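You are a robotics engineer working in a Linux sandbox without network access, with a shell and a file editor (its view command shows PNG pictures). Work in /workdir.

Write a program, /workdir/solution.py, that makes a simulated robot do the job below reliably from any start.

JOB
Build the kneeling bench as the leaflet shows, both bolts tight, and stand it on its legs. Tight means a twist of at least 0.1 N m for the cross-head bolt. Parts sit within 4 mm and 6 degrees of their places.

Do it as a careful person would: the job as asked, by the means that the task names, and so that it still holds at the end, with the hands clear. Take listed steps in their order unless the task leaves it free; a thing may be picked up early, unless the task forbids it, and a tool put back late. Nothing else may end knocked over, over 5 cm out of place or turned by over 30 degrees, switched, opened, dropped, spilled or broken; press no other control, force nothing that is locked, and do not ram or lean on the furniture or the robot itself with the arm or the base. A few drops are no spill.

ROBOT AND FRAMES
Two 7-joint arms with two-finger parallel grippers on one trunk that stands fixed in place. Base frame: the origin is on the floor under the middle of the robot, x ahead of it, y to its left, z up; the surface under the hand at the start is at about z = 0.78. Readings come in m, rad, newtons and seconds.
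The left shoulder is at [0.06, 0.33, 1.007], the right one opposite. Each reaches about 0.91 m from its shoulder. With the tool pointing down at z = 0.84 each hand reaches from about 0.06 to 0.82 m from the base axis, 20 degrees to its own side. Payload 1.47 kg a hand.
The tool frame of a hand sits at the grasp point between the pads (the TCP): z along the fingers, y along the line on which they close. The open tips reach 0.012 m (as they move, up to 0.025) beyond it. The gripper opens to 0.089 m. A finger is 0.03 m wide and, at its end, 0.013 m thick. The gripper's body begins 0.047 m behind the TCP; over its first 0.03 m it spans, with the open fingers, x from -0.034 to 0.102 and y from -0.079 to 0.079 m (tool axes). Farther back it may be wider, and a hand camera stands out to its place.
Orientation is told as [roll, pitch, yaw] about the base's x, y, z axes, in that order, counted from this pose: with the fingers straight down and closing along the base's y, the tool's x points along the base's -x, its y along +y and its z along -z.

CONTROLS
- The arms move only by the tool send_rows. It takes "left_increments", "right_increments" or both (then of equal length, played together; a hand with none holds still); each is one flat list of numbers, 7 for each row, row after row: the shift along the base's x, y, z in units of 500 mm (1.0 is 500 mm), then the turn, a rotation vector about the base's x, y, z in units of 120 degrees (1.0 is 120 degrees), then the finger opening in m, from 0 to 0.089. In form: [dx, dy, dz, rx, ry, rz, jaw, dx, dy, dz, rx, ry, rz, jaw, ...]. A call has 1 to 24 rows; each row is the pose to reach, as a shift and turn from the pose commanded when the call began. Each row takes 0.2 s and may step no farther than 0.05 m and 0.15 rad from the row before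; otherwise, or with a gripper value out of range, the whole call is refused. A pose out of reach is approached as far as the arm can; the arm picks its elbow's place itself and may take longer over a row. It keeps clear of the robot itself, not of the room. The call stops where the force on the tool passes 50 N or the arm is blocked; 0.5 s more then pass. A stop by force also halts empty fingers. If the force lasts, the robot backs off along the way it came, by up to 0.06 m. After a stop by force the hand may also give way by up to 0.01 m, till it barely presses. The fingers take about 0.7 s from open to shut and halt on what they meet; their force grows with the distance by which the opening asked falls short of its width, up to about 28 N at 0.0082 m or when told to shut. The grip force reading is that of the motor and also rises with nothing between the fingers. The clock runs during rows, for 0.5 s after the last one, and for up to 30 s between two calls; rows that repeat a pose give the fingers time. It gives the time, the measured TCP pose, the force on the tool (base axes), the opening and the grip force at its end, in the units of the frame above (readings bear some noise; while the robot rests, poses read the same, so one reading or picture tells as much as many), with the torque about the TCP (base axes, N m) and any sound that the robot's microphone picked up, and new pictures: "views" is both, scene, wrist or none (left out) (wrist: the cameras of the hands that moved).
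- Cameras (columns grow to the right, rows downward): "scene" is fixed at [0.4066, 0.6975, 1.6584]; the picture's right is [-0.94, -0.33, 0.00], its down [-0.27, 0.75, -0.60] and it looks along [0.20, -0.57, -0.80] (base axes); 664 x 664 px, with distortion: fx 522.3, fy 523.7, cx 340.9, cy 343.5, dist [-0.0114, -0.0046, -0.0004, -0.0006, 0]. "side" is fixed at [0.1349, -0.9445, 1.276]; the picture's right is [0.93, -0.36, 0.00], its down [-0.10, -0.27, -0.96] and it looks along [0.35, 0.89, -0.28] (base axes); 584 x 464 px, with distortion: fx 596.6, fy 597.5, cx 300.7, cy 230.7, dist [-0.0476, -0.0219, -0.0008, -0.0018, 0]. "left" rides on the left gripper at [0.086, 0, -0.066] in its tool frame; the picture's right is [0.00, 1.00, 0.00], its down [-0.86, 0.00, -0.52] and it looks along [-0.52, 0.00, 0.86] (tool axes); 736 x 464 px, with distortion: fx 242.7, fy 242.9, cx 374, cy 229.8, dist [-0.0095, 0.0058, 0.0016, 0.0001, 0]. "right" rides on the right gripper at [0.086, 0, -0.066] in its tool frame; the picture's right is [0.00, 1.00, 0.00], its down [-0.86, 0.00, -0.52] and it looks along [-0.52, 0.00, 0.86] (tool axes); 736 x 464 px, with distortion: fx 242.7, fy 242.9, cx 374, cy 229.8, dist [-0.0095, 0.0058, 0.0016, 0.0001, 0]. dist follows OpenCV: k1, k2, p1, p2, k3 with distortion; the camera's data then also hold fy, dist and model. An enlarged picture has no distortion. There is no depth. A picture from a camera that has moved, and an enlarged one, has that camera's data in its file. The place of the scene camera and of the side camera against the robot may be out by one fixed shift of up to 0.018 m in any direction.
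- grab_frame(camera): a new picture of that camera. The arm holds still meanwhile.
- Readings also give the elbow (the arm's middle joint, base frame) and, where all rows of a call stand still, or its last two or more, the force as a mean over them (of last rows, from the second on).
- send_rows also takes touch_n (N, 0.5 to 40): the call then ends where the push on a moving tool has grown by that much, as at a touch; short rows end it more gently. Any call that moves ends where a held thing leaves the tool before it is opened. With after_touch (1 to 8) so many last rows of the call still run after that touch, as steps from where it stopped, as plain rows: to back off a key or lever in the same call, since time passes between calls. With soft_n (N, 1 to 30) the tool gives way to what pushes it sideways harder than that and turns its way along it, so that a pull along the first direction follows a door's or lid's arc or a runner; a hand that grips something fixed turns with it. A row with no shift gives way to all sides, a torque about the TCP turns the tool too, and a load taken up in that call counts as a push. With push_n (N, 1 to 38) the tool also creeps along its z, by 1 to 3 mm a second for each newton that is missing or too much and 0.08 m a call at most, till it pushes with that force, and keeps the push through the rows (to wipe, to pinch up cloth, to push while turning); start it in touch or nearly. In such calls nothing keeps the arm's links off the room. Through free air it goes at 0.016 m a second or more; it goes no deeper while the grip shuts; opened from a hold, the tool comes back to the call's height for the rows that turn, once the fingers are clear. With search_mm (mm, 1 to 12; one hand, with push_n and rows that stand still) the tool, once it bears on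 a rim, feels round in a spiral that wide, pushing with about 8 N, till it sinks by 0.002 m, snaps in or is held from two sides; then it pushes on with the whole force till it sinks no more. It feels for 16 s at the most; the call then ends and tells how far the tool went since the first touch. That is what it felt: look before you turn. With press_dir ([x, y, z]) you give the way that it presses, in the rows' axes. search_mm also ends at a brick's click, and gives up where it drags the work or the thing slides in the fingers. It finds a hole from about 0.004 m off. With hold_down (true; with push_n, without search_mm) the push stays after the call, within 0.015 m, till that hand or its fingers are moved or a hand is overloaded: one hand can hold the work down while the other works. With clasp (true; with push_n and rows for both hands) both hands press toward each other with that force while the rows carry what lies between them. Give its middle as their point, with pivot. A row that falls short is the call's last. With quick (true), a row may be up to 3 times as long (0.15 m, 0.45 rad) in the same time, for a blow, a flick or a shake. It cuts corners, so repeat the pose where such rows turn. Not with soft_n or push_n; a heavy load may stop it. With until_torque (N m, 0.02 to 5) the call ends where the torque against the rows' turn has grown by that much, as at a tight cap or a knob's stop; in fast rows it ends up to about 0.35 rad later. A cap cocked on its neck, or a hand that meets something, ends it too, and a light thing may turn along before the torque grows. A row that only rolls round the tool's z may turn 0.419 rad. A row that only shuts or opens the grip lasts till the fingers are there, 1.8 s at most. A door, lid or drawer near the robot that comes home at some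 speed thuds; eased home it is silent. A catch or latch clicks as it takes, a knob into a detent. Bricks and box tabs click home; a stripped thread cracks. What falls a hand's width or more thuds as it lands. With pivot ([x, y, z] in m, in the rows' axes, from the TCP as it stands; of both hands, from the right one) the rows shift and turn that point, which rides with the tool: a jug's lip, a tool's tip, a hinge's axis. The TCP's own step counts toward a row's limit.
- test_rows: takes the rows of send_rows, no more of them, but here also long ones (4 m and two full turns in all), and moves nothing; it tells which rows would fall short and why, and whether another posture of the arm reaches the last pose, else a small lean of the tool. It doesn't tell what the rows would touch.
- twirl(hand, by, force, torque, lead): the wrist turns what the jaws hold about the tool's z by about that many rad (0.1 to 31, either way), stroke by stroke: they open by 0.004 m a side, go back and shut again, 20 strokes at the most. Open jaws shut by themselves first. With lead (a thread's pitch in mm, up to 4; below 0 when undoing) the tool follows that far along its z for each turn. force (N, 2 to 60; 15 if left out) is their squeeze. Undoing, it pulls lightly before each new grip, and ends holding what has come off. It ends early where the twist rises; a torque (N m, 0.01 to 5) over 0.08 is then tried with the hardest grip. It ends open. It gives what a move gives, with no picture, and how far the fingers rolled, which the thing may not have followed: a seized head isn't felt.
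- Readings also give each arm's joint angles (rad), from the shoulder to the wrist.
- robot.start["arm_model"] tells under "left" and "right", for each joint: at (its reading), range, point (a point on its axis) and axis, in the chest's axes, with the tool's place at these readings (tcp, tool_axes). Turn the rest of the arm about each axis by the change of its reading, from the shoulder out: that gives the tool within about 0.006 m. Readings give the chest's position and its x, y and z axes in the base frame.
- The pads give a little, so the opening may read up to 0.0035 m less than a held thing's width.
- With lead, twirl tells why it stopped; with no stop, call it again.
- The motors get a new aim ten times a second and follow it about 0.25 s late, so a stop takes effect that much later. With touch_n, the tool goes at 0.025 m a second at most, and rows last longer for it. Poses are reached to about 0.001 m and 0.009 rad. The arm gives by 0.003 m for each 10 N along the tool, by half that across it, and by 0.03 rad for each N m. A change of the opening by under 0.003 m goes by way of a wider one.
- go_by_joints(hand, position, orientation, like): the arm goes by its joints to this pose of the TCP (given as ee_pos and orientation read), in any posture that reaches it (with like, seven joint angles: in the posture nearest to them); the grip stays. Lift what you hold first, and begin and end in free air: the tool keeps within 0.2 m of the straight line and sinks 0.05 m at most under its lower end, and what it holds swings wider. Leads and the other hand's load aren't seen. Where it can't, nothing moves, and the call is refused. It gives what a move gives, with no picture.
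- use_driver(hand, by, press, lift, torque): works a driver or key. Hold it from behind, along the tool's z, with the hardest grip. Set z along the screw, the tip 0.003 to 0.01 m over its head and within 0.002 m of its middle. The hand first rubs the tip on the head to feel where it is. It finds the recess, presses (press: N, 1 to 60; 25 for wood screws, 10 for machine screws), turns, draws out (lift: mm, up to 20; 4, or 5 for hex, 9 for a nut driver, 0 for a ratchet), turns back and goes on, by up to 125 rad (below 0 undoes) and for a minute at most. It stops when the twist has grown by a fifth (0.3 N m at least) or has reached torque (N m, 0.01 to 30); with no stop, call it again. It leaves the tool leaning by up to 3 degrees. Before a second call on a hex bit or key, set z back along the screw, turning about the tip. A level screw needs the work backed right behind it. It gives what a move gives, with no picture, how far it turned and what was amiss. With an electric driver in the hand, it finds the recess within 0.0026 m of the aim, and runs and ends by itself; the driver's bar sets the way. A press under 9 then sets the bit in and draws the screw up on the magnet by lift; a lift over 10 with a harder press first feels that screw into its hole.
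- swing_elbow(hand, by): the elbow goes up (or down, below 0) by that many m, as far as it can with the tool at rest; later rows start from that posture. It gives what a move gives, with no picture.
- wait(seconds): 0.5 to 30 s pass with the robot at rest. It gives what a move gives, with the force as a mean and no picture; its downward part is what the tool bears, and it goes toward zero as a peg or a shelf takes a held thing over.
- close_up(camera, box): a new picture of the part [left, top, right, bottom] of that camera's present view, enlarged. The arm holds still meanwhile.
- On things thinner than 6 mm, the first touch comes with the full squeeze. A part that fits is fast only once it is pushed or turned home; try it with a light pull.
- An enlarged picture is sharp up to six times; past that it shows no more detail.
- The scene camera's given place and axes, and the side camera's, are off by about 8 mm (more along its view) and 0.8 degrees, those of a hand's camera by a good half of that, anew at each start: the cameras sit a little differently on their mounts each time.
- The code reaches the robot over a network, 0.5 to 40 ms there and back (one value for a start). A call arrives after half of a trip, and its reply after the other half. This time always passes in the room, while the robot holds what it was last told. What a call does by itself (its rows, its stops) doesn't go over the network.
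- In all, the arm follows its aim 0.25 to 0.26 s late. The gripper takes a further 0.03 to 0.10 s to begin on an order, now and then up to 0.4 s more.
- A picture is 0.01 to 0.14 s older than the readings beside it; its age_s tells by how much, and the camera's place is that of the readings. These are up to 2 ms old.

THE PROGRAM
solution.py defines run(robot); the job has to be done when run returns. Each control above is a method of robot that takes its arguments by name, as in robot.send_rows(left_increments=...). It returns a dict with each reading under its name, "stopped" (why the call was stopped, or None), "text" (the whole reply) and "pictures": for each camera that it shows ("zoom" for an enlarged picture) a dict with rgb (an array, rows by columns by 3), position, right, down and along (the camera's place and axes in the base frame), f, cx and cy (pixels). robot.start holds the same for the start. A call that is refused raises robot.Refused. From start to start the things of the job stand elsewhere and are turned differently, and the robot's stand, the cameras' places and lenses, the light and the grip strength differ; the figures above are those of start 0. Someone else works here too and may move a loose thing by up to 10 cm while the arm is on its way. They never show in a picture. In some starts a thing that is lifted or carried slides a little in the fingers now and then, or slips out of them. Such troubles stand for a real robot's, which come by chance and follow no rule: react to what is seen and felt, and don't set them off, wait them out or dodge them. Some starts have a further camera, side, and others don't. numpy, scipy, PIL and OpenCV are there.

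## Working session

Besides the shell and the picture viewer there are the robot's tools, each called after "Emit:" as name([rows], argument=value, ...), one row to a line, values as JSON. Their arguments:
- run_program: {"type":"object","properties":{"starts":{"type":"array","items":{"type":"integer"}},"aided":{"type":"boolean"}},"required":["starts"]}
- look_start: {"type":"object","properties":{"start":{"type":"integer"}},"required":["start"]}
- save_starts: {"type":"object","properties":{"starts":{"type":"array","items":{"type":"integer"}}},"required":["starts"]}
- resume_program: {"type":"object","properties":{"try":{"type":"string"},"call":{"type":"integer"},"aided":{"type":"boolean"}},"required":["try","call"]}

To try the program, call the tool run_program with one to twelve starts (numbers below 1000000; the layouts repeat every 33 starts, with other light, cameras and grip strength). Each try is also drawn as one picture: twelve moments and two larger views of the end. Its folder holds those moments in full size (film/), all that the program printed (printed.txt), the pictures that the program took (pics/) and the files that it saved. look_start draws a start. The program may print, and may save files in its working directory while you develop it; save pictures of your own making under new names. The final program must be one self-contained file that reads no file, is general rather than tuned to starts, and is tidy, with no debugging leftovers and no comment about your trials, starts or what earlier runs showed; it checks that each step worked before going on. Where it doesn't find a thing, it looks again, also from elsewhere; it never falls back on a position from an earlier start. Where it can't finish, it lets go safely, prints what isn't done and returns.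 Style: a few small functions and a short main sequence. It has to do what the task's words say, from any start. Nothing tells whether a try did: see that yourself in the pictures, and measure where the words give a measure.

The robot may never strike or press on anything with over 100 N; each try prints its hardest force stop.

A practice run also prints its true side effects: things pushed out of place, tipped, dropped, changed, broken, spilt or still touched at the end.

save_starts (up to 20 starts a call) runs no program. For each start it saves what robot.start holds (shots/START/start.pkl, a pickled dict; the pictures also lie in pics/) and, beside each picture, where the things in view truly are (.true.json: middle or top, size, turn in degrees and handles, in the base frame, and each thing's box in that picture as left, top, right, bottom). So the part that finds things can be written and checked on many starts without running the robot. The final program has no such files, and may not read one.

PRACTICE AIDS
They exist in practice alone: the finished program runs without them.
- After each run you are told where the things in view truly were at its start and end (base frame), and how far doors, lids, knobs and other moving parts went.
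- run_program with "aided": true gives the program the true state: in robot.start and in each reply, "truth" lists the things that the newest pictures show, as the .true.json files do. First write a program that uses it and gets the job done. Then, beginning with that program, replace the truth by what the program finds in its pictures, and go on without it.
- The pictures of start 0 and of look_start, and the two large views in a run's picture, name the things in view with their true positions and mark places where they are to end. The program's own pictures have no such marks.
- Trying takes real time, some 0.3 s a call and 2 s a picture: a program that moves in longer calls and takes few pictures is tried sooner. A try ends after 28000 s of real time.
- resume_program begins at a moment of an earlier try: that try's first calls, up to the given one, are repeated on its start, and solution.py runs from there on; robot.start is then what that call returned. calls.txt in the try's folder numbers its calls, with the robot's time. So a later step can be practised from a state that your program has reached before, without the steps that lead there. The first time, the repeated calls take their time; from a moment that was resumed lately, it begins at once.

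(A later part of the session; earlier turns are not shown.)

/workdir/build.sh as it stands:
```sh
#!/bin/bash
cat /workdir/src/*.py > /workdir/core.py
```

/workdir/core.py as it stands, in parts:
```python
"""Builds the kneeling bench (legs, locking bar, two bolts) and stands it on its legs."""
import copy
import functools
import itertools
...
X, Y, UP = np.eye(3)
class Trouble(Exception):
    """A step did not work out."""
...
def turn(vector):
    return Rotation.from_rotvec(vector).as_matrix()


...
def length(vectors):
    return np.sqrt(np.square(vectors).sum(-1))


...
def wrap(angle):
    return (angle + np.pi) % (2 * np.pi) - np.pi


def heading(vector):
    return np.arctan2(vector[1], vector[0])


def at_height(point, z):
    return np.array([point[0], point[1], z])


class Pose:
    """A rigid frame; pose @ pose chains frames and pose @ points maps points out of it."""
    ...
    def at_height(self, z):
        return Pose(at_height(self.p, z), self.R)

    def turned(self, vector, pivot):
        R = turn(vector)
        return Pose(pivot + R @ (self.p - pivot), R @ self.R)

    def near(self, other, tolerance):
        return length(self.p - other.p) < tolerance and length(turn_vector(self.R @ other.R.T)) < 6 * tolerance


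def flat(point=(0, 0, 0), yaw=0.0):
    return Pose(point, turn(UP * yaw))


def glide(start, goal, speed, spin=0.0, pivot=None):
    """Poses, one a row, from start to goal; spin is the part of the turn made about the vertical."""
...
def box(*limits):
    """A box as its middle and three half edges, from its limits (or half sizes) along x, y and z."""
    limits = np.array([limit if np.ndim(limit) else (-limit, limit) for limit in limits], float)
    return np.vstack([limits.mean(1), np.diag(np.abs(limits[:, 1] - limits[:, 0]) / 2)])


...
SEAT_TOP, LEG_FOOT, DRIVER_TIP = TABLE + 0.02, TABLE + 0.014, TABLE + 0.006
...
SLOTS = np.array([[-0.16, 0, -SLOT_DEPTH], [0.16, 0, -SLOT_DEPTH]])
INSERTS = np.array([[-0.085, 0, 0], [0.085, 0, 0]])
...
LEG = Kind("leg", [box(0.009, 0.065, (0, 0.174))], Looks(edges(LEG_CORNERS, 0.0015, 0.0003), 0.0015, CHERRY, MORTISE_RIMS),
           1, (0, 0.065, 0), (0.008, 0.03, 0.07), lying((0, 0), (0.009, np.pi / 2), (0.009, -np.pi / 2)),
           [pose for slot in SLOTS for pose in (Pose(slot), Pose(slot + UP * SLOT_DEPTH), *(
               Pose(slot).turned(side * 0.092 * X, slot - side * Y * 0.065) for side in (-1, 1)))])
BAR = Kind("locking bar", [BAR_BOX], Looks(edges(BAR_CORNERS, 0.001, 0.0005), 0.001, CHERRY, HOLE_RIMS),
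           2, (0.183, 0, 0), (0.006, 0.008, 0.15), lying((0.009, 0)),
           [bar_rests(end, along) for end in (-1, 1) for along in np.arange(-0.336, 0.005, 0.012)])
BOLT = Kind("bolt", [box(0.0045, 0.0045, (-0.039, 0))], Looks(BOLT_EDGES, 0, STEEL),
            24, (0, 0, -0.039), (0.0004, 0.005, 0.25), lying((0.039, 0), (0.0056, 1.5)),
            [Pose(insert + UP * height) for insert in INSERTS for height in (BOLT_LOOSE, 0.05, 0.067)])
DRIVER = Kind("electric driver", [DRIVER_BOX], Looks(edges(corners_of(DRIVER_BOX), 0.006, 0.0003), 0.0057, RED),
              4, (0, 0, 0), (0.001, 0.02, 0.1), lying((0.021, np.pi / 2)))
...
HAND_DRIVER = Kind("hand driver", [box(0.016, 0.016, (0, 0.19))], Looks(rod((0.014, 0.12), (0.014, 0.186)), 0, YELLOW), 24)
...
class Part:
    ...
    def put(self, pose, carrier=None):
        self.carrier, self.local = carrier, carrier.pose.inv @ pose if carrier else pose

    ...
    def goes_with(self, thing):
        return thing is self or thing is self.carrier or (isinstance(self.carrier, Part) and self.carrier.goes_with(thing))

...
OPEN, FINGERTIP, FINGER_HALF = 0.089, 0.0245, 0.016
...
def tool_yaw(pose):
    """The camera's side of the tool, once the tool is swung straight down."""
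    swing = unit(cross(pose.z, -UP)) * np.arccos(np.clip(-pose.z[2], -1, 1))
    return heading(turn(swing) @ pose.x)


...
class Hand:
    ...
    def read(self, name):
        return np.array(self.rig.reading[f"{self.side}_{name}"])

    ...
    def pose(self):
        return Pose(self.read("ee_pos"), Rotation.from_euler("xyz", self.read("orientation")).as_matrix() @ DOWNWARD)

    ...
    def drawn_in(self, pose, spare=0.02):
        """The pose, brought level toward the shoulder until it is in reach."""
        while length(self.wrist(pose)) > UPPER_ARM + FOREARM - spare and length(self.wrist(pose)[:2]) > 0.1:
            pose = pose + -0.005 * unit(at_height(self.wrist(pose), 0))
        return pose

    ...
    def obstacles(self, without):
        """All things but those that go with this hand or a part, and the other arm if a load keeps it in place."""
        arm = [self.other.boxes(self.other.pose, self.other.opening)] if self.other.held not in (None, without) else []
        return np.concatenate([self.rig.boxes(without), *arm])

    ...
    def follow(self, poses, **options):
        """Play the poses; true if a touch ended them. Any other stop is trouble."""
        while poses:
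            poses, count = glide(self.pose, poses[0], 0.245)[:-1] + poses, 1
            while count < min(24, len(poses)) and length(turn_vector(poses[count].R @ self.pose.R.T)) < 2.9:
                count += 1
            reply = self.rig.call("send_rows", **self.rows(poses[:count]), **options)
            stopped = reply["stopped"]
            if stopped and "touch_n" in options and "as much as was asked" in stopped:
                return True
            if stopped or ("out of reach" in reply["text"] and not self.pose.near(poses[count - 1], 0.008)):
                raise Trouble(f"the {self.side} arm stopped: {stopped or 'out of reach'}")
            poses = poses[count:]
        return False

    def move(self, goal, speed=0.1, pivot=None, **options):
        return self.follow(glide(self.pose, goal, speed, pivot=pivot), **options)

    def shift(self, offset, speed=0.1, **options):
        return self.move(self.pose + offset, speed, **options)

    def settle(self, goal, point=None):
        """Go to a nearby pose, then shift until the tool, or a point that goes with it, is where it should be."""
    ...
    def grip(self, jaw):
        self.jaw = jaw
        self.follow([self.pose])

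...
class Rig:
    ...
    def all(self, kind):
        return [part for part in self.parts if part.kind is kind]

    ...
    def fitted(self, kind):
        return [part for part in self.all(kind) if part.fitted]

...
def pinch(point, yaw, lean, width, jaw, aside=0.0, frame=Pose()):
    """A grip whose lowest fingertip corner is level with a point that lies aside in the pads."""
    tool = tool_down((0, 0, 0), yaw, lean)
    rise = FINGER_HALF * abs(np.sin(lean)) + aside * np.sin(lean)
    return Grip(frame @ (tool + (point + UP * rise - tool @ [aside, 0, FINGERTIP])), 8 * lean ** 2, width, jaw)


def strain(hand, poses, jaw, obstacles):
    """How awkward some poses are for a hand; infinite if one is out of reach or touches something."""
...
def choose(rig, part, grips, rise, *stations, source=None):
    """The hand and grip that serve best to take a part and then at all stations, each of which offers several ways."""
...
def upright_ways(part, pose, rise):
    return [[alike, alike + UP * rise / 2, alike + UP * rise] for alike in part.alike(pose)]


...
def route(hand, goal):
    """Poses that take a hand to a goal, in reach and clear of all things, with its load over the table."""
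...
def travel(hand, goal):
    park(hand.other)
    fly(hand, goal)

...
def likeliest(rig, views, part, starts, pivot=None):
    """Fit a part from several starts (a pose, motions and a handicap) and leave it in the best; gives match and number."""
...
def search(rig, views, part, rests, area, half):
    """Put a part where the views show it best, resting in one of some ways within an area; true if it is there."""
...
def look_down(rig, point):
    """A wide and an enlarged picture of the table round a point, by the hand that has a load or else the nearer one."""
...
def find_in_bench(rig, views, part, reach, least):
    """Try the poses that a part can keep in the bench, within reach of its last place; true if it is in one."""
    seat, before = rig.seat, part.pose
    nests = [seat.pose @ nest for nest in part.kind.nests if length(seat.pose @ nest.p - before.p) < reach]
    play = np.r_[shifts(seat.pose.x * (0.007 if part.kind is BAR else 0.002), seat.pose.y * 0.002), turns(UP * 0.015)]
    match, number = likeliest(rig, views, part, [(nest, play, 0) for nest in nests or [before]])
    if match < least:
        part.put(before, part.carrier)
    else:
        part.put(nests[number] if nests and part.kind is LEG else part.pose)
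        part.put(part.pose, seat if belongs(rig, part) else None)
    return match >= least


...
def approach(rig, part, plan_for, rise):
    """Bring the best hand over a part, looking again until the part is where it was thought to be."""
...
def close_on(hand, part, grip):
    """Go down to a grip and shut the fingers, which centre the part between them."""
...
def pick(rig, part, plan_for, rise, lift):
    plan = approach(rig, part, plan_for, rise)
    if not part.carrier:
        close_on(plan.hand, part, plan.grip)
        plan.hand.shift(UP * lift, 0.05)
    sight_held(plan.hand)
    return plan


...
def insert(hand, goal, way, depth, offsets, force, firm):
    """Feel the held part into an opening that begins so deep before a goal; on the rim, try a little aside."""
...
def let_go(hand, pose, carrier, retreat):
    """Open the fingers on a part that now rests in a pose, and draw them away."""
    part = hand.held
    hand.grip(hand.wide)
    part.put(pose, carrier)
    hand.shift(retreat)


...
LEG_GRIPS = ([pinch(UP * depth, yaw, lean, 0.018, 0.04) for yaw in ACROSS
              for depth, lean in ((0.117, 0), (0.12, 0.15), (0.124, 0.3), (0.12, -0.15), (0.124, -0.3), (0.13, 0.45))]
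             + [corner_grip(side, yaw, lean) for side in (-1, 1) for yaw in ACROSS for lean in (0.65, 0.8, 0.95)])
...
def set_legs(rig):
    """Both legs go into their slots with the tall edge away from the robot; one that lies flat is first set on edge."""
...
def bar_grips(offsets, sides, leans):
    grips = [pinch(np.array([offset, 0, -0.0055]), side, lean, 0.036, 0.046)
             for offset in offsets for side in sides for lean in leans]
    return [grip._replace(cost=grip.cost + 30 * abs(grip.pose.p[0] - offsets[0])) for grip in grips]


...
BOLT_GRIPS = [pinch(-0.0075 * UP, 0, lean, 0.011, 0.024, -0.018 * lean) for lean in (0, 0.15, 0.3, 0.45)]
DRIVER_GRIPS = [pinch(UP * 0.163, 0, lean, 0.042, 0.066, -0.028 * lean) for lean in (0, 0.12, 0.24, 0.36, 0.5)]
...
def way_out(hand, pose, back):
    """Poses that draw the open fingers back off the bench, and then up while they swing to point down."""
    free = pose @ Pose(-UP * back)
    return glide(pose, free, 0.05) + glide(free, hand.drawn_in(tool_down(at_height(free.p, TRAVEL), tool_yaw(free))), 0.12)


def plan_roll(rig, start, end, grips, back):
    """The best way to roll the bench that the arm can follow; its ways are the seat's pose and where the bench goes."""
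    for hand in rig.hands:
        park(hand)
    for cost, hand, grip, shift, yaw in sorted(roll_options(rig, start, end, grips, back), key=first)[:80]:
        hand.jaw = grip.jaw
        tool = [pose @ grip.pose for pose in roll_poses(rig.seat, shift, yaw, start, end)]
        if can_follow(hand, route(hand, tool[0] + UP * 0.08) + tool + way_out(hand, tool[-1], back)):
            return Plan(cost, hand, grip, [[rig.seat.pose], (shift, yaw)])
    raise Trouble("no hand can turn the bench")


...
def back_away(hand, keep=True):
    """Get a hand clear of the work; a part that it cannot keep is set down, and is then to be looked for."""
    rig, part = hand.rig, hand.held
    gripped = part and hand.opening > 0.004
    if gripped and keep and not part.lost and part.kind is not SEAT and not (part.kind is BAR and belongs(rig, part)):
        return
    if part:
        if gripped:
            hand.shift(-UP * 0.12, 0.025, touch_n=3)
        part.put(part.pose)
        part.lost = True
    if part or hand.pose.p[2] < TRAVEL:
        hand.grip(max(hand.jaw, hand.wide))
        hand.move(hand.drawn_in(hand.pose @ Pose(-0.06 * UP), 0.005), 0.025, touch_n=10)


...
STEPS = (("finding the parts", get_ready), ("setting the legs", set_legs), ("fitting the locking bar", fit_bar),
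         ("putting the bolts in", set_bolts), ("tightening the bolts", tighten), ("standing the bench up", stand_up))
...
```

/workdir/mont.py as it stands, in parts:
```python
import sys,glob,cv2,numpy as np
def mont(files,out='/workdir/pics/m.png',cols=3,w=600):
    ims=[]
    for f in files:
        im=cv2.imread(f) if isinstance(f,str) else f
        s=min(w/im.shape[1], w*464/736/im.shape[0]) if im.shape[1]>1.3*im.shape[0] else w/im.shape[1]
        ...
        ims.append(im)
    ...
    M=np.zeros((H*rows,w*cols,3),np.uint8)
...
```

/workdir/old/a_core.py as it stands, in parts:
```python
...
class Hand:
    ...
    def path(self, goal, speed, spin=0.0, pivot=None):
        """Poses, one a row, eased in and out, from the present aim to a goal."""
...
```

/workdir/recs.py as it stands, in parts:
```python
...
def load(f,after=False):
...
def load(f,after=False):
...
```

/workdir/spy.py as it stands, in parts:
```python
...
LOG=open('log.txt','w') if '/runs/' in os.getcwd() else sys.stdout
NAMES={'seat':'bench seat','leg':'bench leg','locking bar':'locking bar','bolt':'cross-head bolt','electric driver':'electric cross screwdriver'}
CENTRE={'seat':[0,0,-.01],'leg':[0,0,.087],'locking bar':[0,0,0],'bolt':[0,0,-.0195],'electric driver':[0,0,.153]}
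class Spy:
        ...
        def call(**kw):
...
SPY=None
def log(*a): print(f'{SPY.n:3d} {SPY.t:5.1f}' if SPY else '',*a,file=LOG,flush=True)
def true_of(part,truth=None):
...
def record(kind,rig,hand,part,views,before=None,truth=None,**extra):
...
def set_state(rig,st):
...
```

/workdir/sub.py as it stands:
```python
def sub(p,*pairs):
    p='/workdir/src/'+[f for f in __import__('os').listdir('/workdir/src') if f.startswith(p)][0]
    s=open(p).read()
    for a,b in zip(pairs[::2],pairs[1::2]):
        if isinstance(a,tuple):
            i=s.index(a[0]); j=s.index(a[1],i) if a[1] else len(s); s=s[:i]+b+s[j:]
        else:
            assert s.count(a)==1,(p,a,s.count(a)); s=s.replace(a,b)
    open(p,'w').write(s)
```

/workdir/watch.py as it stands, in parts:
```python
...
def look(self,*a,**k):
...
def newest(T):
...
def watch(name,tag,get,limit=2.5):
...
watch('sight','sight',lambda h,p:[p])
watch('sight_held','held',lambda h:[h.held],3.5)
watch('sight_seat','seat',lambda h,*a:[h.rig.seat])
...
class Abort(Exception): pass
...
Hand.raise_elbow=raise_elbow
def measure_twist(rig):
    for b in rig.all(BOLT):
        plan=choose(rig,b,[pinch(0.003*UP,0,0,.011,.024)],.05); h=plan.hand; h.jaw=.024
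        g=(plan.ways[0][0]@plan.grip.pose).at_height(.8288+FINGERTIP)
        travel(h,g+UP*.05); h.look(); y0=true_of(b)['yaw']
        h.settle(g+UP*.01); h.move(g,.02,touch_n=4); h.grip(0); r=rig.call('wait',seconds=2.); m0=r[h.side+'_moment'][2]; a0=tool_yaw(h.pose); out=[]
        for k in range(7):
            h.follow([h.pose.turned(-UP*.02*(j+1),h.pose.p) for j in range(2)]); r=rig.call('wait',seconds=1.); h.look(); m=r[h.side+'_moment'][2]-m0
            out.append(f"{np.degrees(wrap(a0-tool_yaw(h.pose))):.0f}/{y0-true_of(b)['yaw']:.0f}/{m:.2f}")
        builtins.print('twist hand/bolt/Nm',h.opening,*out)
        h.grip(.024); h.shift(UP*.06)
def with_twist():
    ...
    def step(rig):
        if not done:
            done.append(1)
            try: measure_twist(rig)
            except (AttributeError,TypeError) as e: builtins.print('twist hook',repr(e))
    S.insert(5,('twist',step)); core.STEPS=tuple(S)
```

```bash
cd /workdir; sed -n 205,243p runs/037_start67/log.txt | cut -c1-330; echo; grep -n "roll_bench\|PRINT" runs/037_start71/log.txt | cut -c1-120 | head -3; grep -n -B12 -m1 "PRINT" runs/037_start71/log.txt | cut -c1-250
```

```text
471 645.6      r {'touch_n': 3.5} [0.3528, 0.173, 1.0213] F [-0.8, 0.6, -3.5] M [0.18, 0.0, 0.02] jaw 0.0421
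472 649.2      r {'touch_n': 5} [0.3528, 0.1739, 0.9651] F [0.9, 1.0, -2.4] M [0.13, 0.03, -0.01] jaw 0.0421 stopped in row 14 (right hand): touch; the commanded pose no
472 649.2 insert right [0.3528 0.1739 0.9651] lean 0.05 roll -1.0 q7 1.1 jaw 0.0421
474 651.8 let_go right [0.3527 0.1749 1.0412] lean 0.05 roll -1.0 q7 1.1 jaw 0.066
476 651.8 #67 sight electric driver moved 4.6 err [-0.1  1.7  0. ] yaw -1.3/0.0 tilt 0.0/1 q [0.7] max 0.7 
476 651.8 put_driver_back
483 662.6      r {'touch_n': 4} [0.3034, -0.2614, 0.8534] F [-0.1, 0.6, -0.1] M [-0.01, -0.02, 0.0] jaw 0.0234
512 693.1      test left hand would fall short: row 14, 15, 16, 17, 18, 19, 20, 21, 22 (row 14: the arm would meet the other arm; short by 0.005 m and 0.122 rad; another posture of the arm r
514 695.6   elbow left [0.0132 0.5847 1.1531] [-0.0971  0.4065  1.2484] tool moved 0.0002 None
519 705.2 #68 sight seat moved 0.6 err [0.1 0.5 0. ] yaw 91.4/-89.0 tilt 0.0/0 q [0.56] max 0.56 
522 711.4      l {'touch_n': 6} [0.3019, -0.171, 0.833] F [-0.1, -0.2, 0.0] M [0.01, 0.01, 0.01] jaw 0.0582
525 713.7 close_on left seat [ 0.3017 -0.1716  0.8308] lean 0.20 roll -0.5 q7 -0.8 jaw 0.0358
530 725.0      l {'touch_n': 6} [0.3414, -0.1702, 0.8583] F [0.4, -0.2, -10.3] M [0.04, 0.07, 0.01] jaw 0.0358 stopped in row 5 (left hand): touch; the commanded pose now 
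539 744.5 roll_bench
542 750.1      test left hand would fall short: row 15, 16, 17, 18, 19, 20, 21, 22, 23 (row 15: the arm would meet the other arm; short by 0.016 m and 0.175 rad; another posture of the arm r
543 750.1      test left hand would fall short: row 18, 19, 20, 21, 22, 23, 24 (row 18: the arm would meet the other arm; short by 0.016 m and 0.052 rad; another posture of the arm reaches t
544 750.1      test left hand would fall short: row 15, 16, 17, 18, 19, 20, 21, 22, 23 (row 15: the arm would meet the other arm; short by 0.016 m and 0.175 rad; another posture of the arm r
545 750.1      test left hand would fall short: row 16, 17, 18, 19, 20, 21, 22, 23 (row 16: the arm would meet the other arm; short by 0.02 m and 0.244 rad; another posture of the arm reache
546 750.1      test left hand would fall short: row 15, 16, 17, 18, 19, 20, 21, 22, 23 (row 15: the arm would meet the other arm; short by 0.004 m and 0.035 rad; another posture of the arm r
547 750.1      test left hand would fall short: row 15, 16, 17, 18, 19, 20, 21, 22, 23 (row 15: the arm would meet the other arm; short by 0.004 m and 0.035 rad; another posture of the arm r
548 750.1      test left hand would fall short: row 19, 20, 21, 22, 23, 24 (row 19: the arm would meet the other arm; short by 0.026 m and 0.0 rad; another posture of the arm reaches the las
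549 750.1      test left hand would fall short: row 17, 18, 19, 20, 21, 22, 23, 24 (row 17: the arm would meet the other arm; short by 0.01 m and 0.087 rad; another posture of the arm reache
550 750.1      test left hand would fall short: row 19, 20, 21, 22, 23, 24 (row 19: the arm would meet the other arm; short by 0.027 m and 0.0 rad; another posture of the arm reaches the las
551 750.1      test right hand would fall short: row 20, 21 (row 20: the arm would meet the robot's body; short by 0.011 m and 0.0 rad; another posture of the arm reaches the last pose)
552 750.1      test left hand would fall short: row 16, 17, 18, 19, 20, 21, 22 (row 16: the arm would meet the other arm; short by 0.015 m and 0.192 rad; another posture of the arm reaches t
553 750.1      test left hand would fall short: row 15, 16, 17, 18, 19, 20, 21, 22 (row 15: the arm would meet the other arm; short by 0.01 m and 0.087 rad; another posture of the arm reache
554 750.1      test left hand would fall short: row 15, 16, 17, 18, 19, 20, 21, 22, 23 (row 15: the arm would meet the other arm; short by 0.011 m and 0.105 rad; another posture of the arm r
560 759.3 #69 sight seat moved 0.3 err [-0.3  0.7 -0.4] yaw 91.0/-89.0 tilt 95.9/96 q [0.62] max 0.62 
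563 765.2      r {'touch_n': 6} [0.3728, -0.1673, 0.9204] F [0.1, 0.5, 0.0] M [0.05, 0.0, 0.0] jaw 0.0416
565 767.0 close_on right seat [ 0.3729 -0.1674  0.918 ] lean 0.27 roll 0.9 q7 -0.8 jaw 0.0198
570 777.8      r {'touch_n': 6} [0.2453, -0.1283, 0.9494] F [0.1, 0.1, -8.2] M [0.09, 0.36, -0.05] jaw 0.0198 stopped in row 6 (right hand): touch; the commanded pose now
572 782.0      r {} [0.188, -0.1145, 0.9573] F [1.2, -0.5, -0.5] M [-0.01, 0.03, 0.04] jaw 0.0417 right hand out of reach, approached as far as the arm can: row 9 (row 9: the arm would meet the robot's body; short by 0.004 m and 0.0 rad)
572 782.0 roll_bench
572 782.0 PRINT Trouble with standing the bench up: the right arm stopped: out of reach
572 782.0 ['run', 'stand_up', 'roll_bench', 'follow']
572 782.0 back_away left [0.2991 0.4215 1.1495] lean 0.00 roll 0.6 q7 1.2 jaw 0.0583
574 783.6      r {'touch_n': 10} [0.1881, -0.1146, 0.9574] F [0.0, -0.6, 0.5] M [0.01, -0.01, -0.01] jaw 0.0417 right hand out of reach, approached as far as the arm can: row 2 (row 2: the arm would meet the robot's body; short by 0.006 m and 0.0 rad)
574 783.6 back_away right [ 0.1881 -0.1146  0.9574] lean 1.43 roll -0.8 q7 0.7 jaw 0.0417
574 783.6 recover

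188:495 670.6 roll_bench
189:495 670.6 PRINT Trouble with standing the bench up: the right arm stopped: stopped in row 23 (right hand): the held 
190:495 670.6 ['run', 'stand_up', 'roll_bench', 'follow']
177-440 597.1      l {'touch_n': 5} [0.3354, 0.35, 0.9709] F [0.8, -0.1, -2.1] M [-0.02, 0.0, -0.03] jaw 0.0418
178-440 597.1 insert left [0.3354 0.35   0.9709] lean 0.07 roll -0.1 q7 0.2 jaw 0.0418
179-442 599.8 let_go left [0.3346 0.3466 1.0455] lean 0.07 roll -0.1 q7 0.2 jaw 0.0654
180-444 599.8 #61 sight electric driver moved 5.5 err [ 0.1 -0.9  0. ] yaw 1.9/1.0 tilt 0.0/2 q [0.58] max 0.58 
181-444 599.8 put_driver_back
182-453 615.5      r {'touch_n': 4} [0.3651, -0.0324, 0.853] F [-1.4, 0.3, 0.3] M [0.0, 0.02, 0.01] jaw 0.0243
183-483 649.4   elbow right [-0.0767 -0.4063  1.2614] [-0.0587 -0.348   1.2794] tool moved 0.0004 None
184-488 656.9 #62 sight seat moved 1.0 err [-1.1  0.4  0. ] yaw 89.9/-90.0 tilt 0.0/0 q [0.56] max 0.56 
185-490 662.1      r {'touch_n': 6} [0.3648, 0.053, 0.8309] F [-0.1, 0.0, 0.3] M [0.0, 0.0, -0.03] jaw 0.0585
186-492 664.1 close_on right seat [0.3642 0.0527 0.8285] lean 0.00 roll 0.7 q7 -0.6 jaw 0.036
187-495 670.6      r {} [0.3906, 0.0528, 0.8775] F [-0.5, 0.3, 0.0] M [0.01, -0.05, 0.02] jaw 0.0003 stopped in row 23 (right hand): the held thing left the tool; the commanded pose is now the measured one
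188-495 670.6 roll_bench
189:495 670.6 PRINT Trouble with standing the bench up: the right arm stopped: stopped in row 23 (right hand): the held thing left the tool; the commanded pose is now the measured one
```

View /workdir/runs/037_start71/film.png

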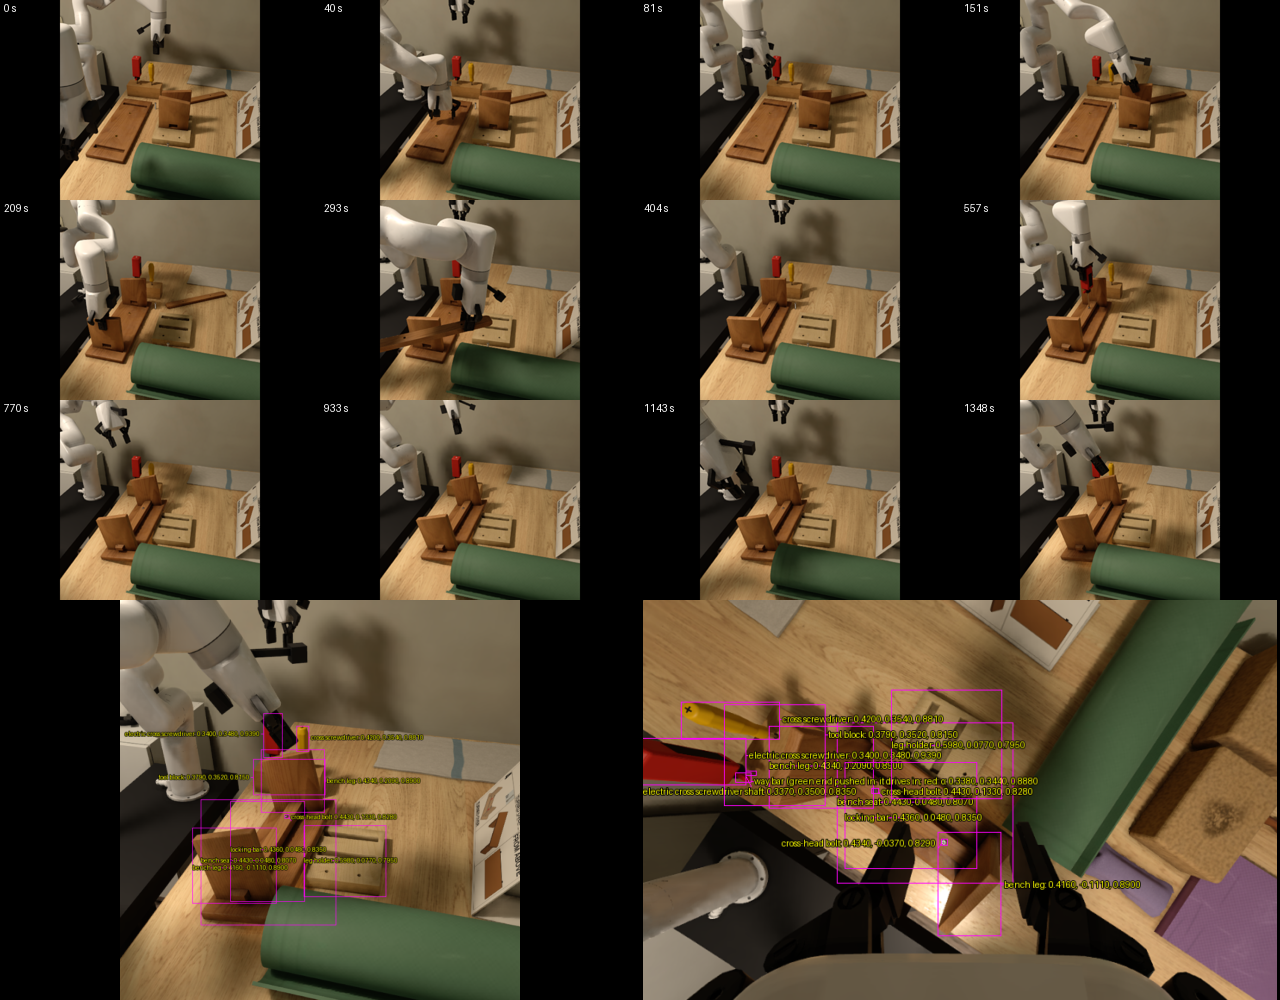

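```bash
cd /workdir; cat t_a.py | head -30; grep -n "inspect\|locate\|sight" runs/037_start68/log.txt | sed -n 14,40p | cut -c1-200
```

```text
from recs import *
from mont import mont
import sys
ims=[]
for a in sys.argv[3:]:
    s,n,*k=a.split(':'); r=load(files(n+'_*','*_start'+s)[-1]); p=r['part']
    for v in ([r['views'][int(k[0])]] if k else r['views']):
        im=np.uint8(255*(v.rgb[...,::-1]/255.)**.6).copy(); ims.append(draw(v,[p],im=im))
mont(ims,cols=int(sys.argv[2]),w=int(sys.argv[1]))
80:216 320.6 #24 sight locking bar moved 1.3 err [-0.8 -0.4  0. ] yaw -42.4/-42.0 tilt 0.0/0 q [0.64] max 0.64 
100:258 387.3 #28 inspect locking bar moved 1.3 err [-0.7 -0.4  0.3] yaw 89.0/89.0 tilt 3.2/0 q [0.34, 0.34] max 0.54 fitted
101:258 387.3 #28 inspect seat moved 0.6 err [-0.   0.5  0. ] yaw 89.2/-91.0 tilt 0.0/0 q [0.34, 0.34] max 0.54 
108:278 418.4 #30 inspect locking bar moved 1.3 err [ 0.7 -0.2  0.1] yaw 89.2/89.0 tilt 1.9/2 q [0.48, 0.51] max 0.75 fitted
109:278 418.4 #30 inspect seat moved 0.7 err [0.7 0.5 0. ] yaw 89.2/-91.0 tilt 0.0/0 q [0.48, 0.51] max 0.75 
122:308 454.9 #33 inspect locking bar moved 1.0 err [ 0.5 -0.2  0. ] yaw -90.8/89.0 tilt 0.0/0 q [0.44, 0.43] max 0.76 fitted
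123:308 454.9 #33 inspect seat moved 0.0 err [0.7 0.5 0. ] yaw 89.2/-91.0 tilt 0.0/0 q [0.44, 0.43] max 0.76 
125:315 470.2 #34 sight bolt moved 1.4 err [0.9 0.2 0.5] yaw 2.3/-15.0 tilt 0.0/0 q [0.66] max 0.66 
137:339 495.4 #39 inspect bolt moved 1.0 err [-0.3 -0.9  0. ] yaw 89.2/-18.0 tilt 0.0/0 q [0.58, 0.43] max 0.58 fitted
138:339 495.4 #39 inspect seat moved 0.0 err [ 0.7 -0.5  0. ] yaw 89.0/-91.0 tilt 0.0/0 q [0.58, 0.43] max 0.58 
140:347 509.6 #40 sight bolt moved 1.1 err [0.2 0.2 0.5] yaw 10.7/-46.0 tilt 0.0/0 q [0.66] max 0.66 
152:370 533.7 #45 inspect bolt moved 12.9 err [ 0.9 -2.9 12.5] yaw 89.1/-18.0 tilt 0.0/0 q [0.58, 0.58] max 0.63 
153:370 533.7 #45 inspect bolt moved 0.9 err [0.5 0.5 0. ] yaw 89.2/-60.0 tilt 0.0/0 q [0.58, 0.58] max 0.63 fitted
154:370 533.7 #45 inspect seat moved 0.0 err [0.7 0.5 0. ] yaw 89.2/-91.0 tilt 0.0/0 q [0.58, 0.58] max 0.63 
156:392 576.2 #46 locate bolt moved 179.9 err [-160.5   72.8  -13.8] yaw 5.5/-18.0 tilt 85.9/0 q [0.51, 0.43] max 0.57 
157:392 576.2 #47 sight bolt moved 180.2 err [-160.5   72.8  -13.8] yaw 5.5/-18.0 tilt 85.9/0 q [0.41] max 0.41 
163:398 590.7 #49 inspect bolt moved 0.2 err [0.5 0.3 0. ] yaw 89.0/-60.0 tilt 0.0/0 q [0.59, 0.54] max 0.59 fitted
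164:398 590.7 #49 inspect seat moved 0.7 err [1.2 0.1 0. ] yaw 89.2/-91.0 tilt 0.0/0 q [0.59, 0.54] max 0.59 
171:404 593.7 #51 inspect bolt moved 0.4 err [0.1 0.4 0. ] yaw 89.2/-60.0 tilt 0.0/0 q [0.59, 0.54] max 0.59 fitted
172:404 593.7 #51 inspect seat moved 0.4 err [0.7 0.1 0. ] yaw 89.2/-91.0 tilt 0.0/0 q [0.59, 0.54] max 0.59 
```

```bash
cd /workdir; python - <<'E'
from sub import sub
sub('c',"""            if stopped or ("out of reach" in reply["text"] and not self.pose.near(poses[count - 1], 0.008)):
                raise Trouble(f"the {self.side} arm stopped: {stopped or 'out of reach'}")
""","""            if "out of reach" in reply["text"]:
                count = max((k + 1 for k in range(count) if self.pose.near(poses[k], 0.008)), default=0)
            if stopped or not count:
                raise Trouble(f"the {self.side} arm stopped: {stopped or 'out of reach'}")
""")
sub('h',"""        hand.move(hand.drawn_in(hand.pose @ Pose(-0.06 * UP), 0.005), 0.025, touch_n=10)
""","""        with contextlib.suppress(Trouble):
            hand.move(hand.drawn_in(hand.pose @ Pose(-0.06 * UP), 0.005), 0.025, touch_n=10)
""")
sub('a',"import copy\n","import contextlib\nimport copy\n")
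sub('f',"""    match, number = likeliest(rig, views, part, [(nest, play, 0) for nest in nests or [before]])
""","""    doubt = lambda nest: 0.2 * (part.kind is BOLT and part.fitted and abs(nest.p[2] - before.p[2]) > 0.007)
    match, number = likeliest(rig, views, part, [(nest, play, doubt(nest)) for nest in nests or [before]])
""")
sub('g',"way_out(hand, tool[-1], back)):","way_out(hand, tool[-1], back + 0.015)):",
"""        plan.hand.shift(UP * lift, 0.05)
""","""        plan.hand.shift(UP * lift, 0.05)
""")
E
grep -n "follow(" src/*.py | head -30; cat > hooks.py <<'E'
import watch,spy,core,builtins,glob,os,re,random
from spy import *
START=int(re.search(r'start(\d+)',os.getcwd()).group(1)) if '/runs/' in os.getcwd() else 0
def quick_start(rig):
    f=[f for f in sorted(glob.glob(f'/workdir/runs/*_start{START}/rec/*survey*')) if os.getcwd() not in f][-1]
    for hand in rig.hands: hand.move(hand.drawn_in(hand.pose.at_height(max(hand.pose.p[2], 1.1))))
    set_state(rig,pickle.load(open(f,'rb'))['after'])
    for h in rig.hands:
        h.jaw=OPEN
        for k in range(3): h.look()
def use_quick_start():
    def get_ready(rig):
        if rig.driver_home is None: quick_start(rig)
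    core.STEPS=(('finding',get_ready),)+core.STEPS[1:]
def drop(hand,poses):
    """opens the fingers during the last rows"""
    hand.follow(poses[:-2]); hand.jaw=hand.wide; hand.follow(poses[-2:]); hand.rig.call('wait',seconds=1.); hand.jaw=0; hand.follow([hand.pose])
def measure_twist(rig):
    hd=rig.one(HAND_DRIVER); bolts=rig.all(BOLT)
    plan=choose(rig,hd,[pinch(UP*.135,0,l,.027,.05) for l in (0,)],.075,*[upright_ways(b,flat(b.pose.p),.03) for b in bolts[:1]])
    if plan.hand is None: bolts=bolts[::-1]; plan=choose(rig,hd,[pinch(UP*.135,0,0,.027,.05)],.075,*[upright_ways(b,flat(b.pose.p),.03) for b in bolts[:1]])
    h=plan.hand; h.jaw=.05; hd.put(plan.ways[0][0]); travel(h,hd.pose@plan.grip.pose+UP*.075); h.look()
    T=lambda n:[t for t in spy.SPY.truth if t['name']==n]
    hd.put(Pose(at_height(T('cross screwdriver')[0]['centre'],DRIVER_TIP),hd.pose.R)); home=hd.pose
    close_on(h,hd,plan.grip); h.shift(UP*.085)
    for b in bolts:
        goal=flat(b.pose.p+UP*.03,heading(plan.ways[1][0].x))
        if strain(h,[goal@hd.local.inv],.05,h.obstacles(hd))==np.inf: continue
        travel(h,goal@hd.local.inv); h.look()
        tb=true_of(b); td=T('cross screwdriver')[0]
        h.settle(h.pose+(at_height(np.subtract(tb['centre'],td['centre']),0)-UP*.022)); h.shift(-UP*.02,.02,touch_n=3); out=[]; y0=tb['yaw']; a0=tool_yaw(h.pose)
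        m0=None
        for k in range(22):
            h.follow([h.pose.turned(-UP*.03*(j+1),h.pose.p) for j in range(4)],push_n=16); r=rig.call('wait',seconds=1.); h.look(); m=r[h.side+'_moment'][2]; d=(y0-true_of(b)['yaw'])%360
            log('tw',np.degrees(wrap(a0-tool_yaw(h.pose))).round(),d,r[h.side+'_moment'],h.pose.p[2]); out.append(f"{d:.0f}/{m:.2f}")
            if 12<d<180: break
        builtins.print('twist bolt deg/Nm',*out[-8:])
        h.shift(UP*.035,.04)
    travel(h,(home+UP*.08)@hd.local.inv); h.settle((home+UP*.07)@hd.local.inv); h.move(home@hd.local.inv,.025,touch_n=4); let_go(h,home,None,UP*.075)
def with_twist():
    S=list(core.STEPS); done=[]
    def step(rig):
        if not done:
            done.append(1)
            try: measure_twist(rig)
            except (AttributeError,TypeError,IndexError) as e: builtins.print('twist hook',repr(e))
    S.insert(5,('twist',step)); core.STEPS=tuple(S)
def collect(rig):
    rnd=random.Random(START); seat=rig.seat
    def one(part,grips,rise,lift,places):
        ways=[w for p in places for w in upright_ways(part,seat.pose@p,.04)]
        plan=choose(rig,part,grips,rise,ways)
        if plan.hand is None: return log('no plan',part.kind.name)
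        h=plan.hand; part.put(plan.ways[0][0]); h.jaw=plan.grip.jaw; travel(h,part.pose@plan.grip.pose+UP*rise); h.look()
        t=true_of(part); part.put(part.pose+at_height(t['centre']-part.pose@CENTRE[part.kind.name],0))
        close_on(h,part,plan.grip); h.shift(UP*lift,.05)
        poses=route(h,plan.ways[1][0]@part.local.inv); drop(h,poses[:max(3,round(len(poses)*rnd.uniform(.25,1)))])
        core.back_away(h); area=flat(part.middle,heading(rig.front.x)); views=[]; TT=[]
        for s in ((.08,0),(-.08,0),(0,.08),(0,-.08)):
            views+=look_down(rig,area@[*s,0]); TT+=spy.SPY.truth
        TT+=rig.robot.grab_frame(camera='scene')['truth']; TT=watch.newest(TT)
        record('drop',rig,h,part,views,None,TT)
        others=[p.pose@CENTRE[p.kind.name] for p in rig.all(part.kind) if p is not part]
        t=[t for t in TT if t['name']==NAMES[part.kind.name] and all(length(o-t['centre'])>.012 for o in others)]
        if not t: builtins.print(part.kind.name,'gone'); rig.parts[:]=[p for p in rig.parts if not p.goes_with(part)]; return
        t=t[0]; builtins.print(part.kind.name,'from',(seat.pose.inv@part.middle).round(2),'to',(seat.pose.inv@t['centre']).round(3),t['tilt'])
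        R=turn(UP*np.radians(t['yaw']))@turn((X if part.kind is LEG else Y)*np.radians(t['tilt']))
        if part.kind is LEG and t['tilt']>30: part.kind=LEG._replace(boxes=[box(.11,.11,.02)]); part.put(flat(t['centre']))
        elif part.kind is DRIVER: pass
        else: part.put(Pose(t['centre']-R@CENTRE[part.kind.name],R))
        part.lost=False
    if START%2:
        keep=core.moves
        def moves(*a): yield next(keep(*a))
        core.moves=moves; set_legs(rig)
    jobs=[(b,BOLT_GRIPS,.05,.03,[Pose(i+UP*.078)]) for b,i in zip(rig.all(BOLT),INSERTS)]
    legs=[(l,LEG_GRIPS,.075,.031,[Pose(s+UP*.042) for s in SLOTS[::1-2*k] if all(length(s-o.local.p)>.03 for o in rig.fitted(LEG))][:1]) for k,l in enumerate(rig.all(LEG)) if not l.fitted]
    bar=[(rig.one(BAR),bar_grips((0,-.04,-.08,-.11,-.135),(0,np.pi),(0,.2,-.2)),.06,.025,[flat([0,.035,.034],1.)])]
    drv=[(rig.one(DRIVER),DRIVER_GRIPS,.075,.085,[Pose(i+UP*.068) for i in INSERTS])]
    for j in jobs+(bar+legs if START%3 else legs+bar)+drv:
        try: one(*j)
        except (Trouble,TypeError) as e:
            builtins.print('skip',j[0].kind.name,str(e)[:60])
            for h in rig.hands: core.back_away(h,keep=False)
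    raise watch.Abort()
def with_collect():
    core.STEPS=(core.STEPS[0],('collect',collect))
E
python - <<'E'
s=open('/workdir/watch.py').read(); s=s[:s.index('def measure_twist')]; s=s.replace("watch('sight_held','held',lambda h:[h.held],3.5)","watch('sight_held','held',lambda h:[h.held] if h.held else [],3.5)"); open('/workdir/watch.py','w').write(s)
E
cat > solution.py <<'E'
import sys; sys.path.insert(0,'/workdir')
import hooks
hooks.use_quick_start()
if hooks.START in (73,85): hooks.with_twist()
else: hooks.with_collect()
from spy import run
E
./build.sh; python -c "import hooks"; ls runs/03[57]*/rec/*survey* | wc -l
```

```text
src/c_robot.py:165:    def follow(self, poses, **options):
src/c_robot.py:183:        return self.follow(glide(self.pose, goal, speed, pivot=pivot), **options)
src/c_robot.py:206:        self.follow([self.pose])
src/d_plan.py:120:        hand.follow(poses[start:end])
src/g_steps.py:281:        hand.follow([hand.pose] * 8, push_n=11, press_dir=list(-UP))
src/g_steps.py:346:def can_follow(hand, poses):
src/g_steps.py:391:        if can_follow(hand, route(hand, tool[0] + UP * 0.08) + tool + way_out(hand, tool[-1], back + 0.015)):
src/g_steps.py:403:    hand.follow([pose @ seat.local.inv for pose in path[1:]])
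src/g_steps.py:407:    hand.follow(way_out(hand, hand.pose, back))
16
```

```bash
cd /workdir; python - <<'E'
from sub import sub
sub('c',("            poses, count = glide(self.pose, poses[0], 0.245)","            while count < min(24"),"""            lead_in = glide(self.pose, poses[0], 0.245)[:-1]
            poses, count = lead_in + poses, 1
""","for k in range(count) if self.pose.near","for k in range(len(lead_in), count) if self.pose.near")
sub('g',"""    plan = approach(rig, part, plan_for, rise)
    if not part.carrier:
""","""    plan = approach(rig, part, plan_for, rise)
    if part.fitted:
        raise Trouble(f"the {part.kind.name} is in the bench already")
    if not part.carrier:
""")
E
./build.sh; OMP_NUM_THREADS=1 python fake.py 3
```

```text
3 ok t=488 calls=252 cpu=11 
```

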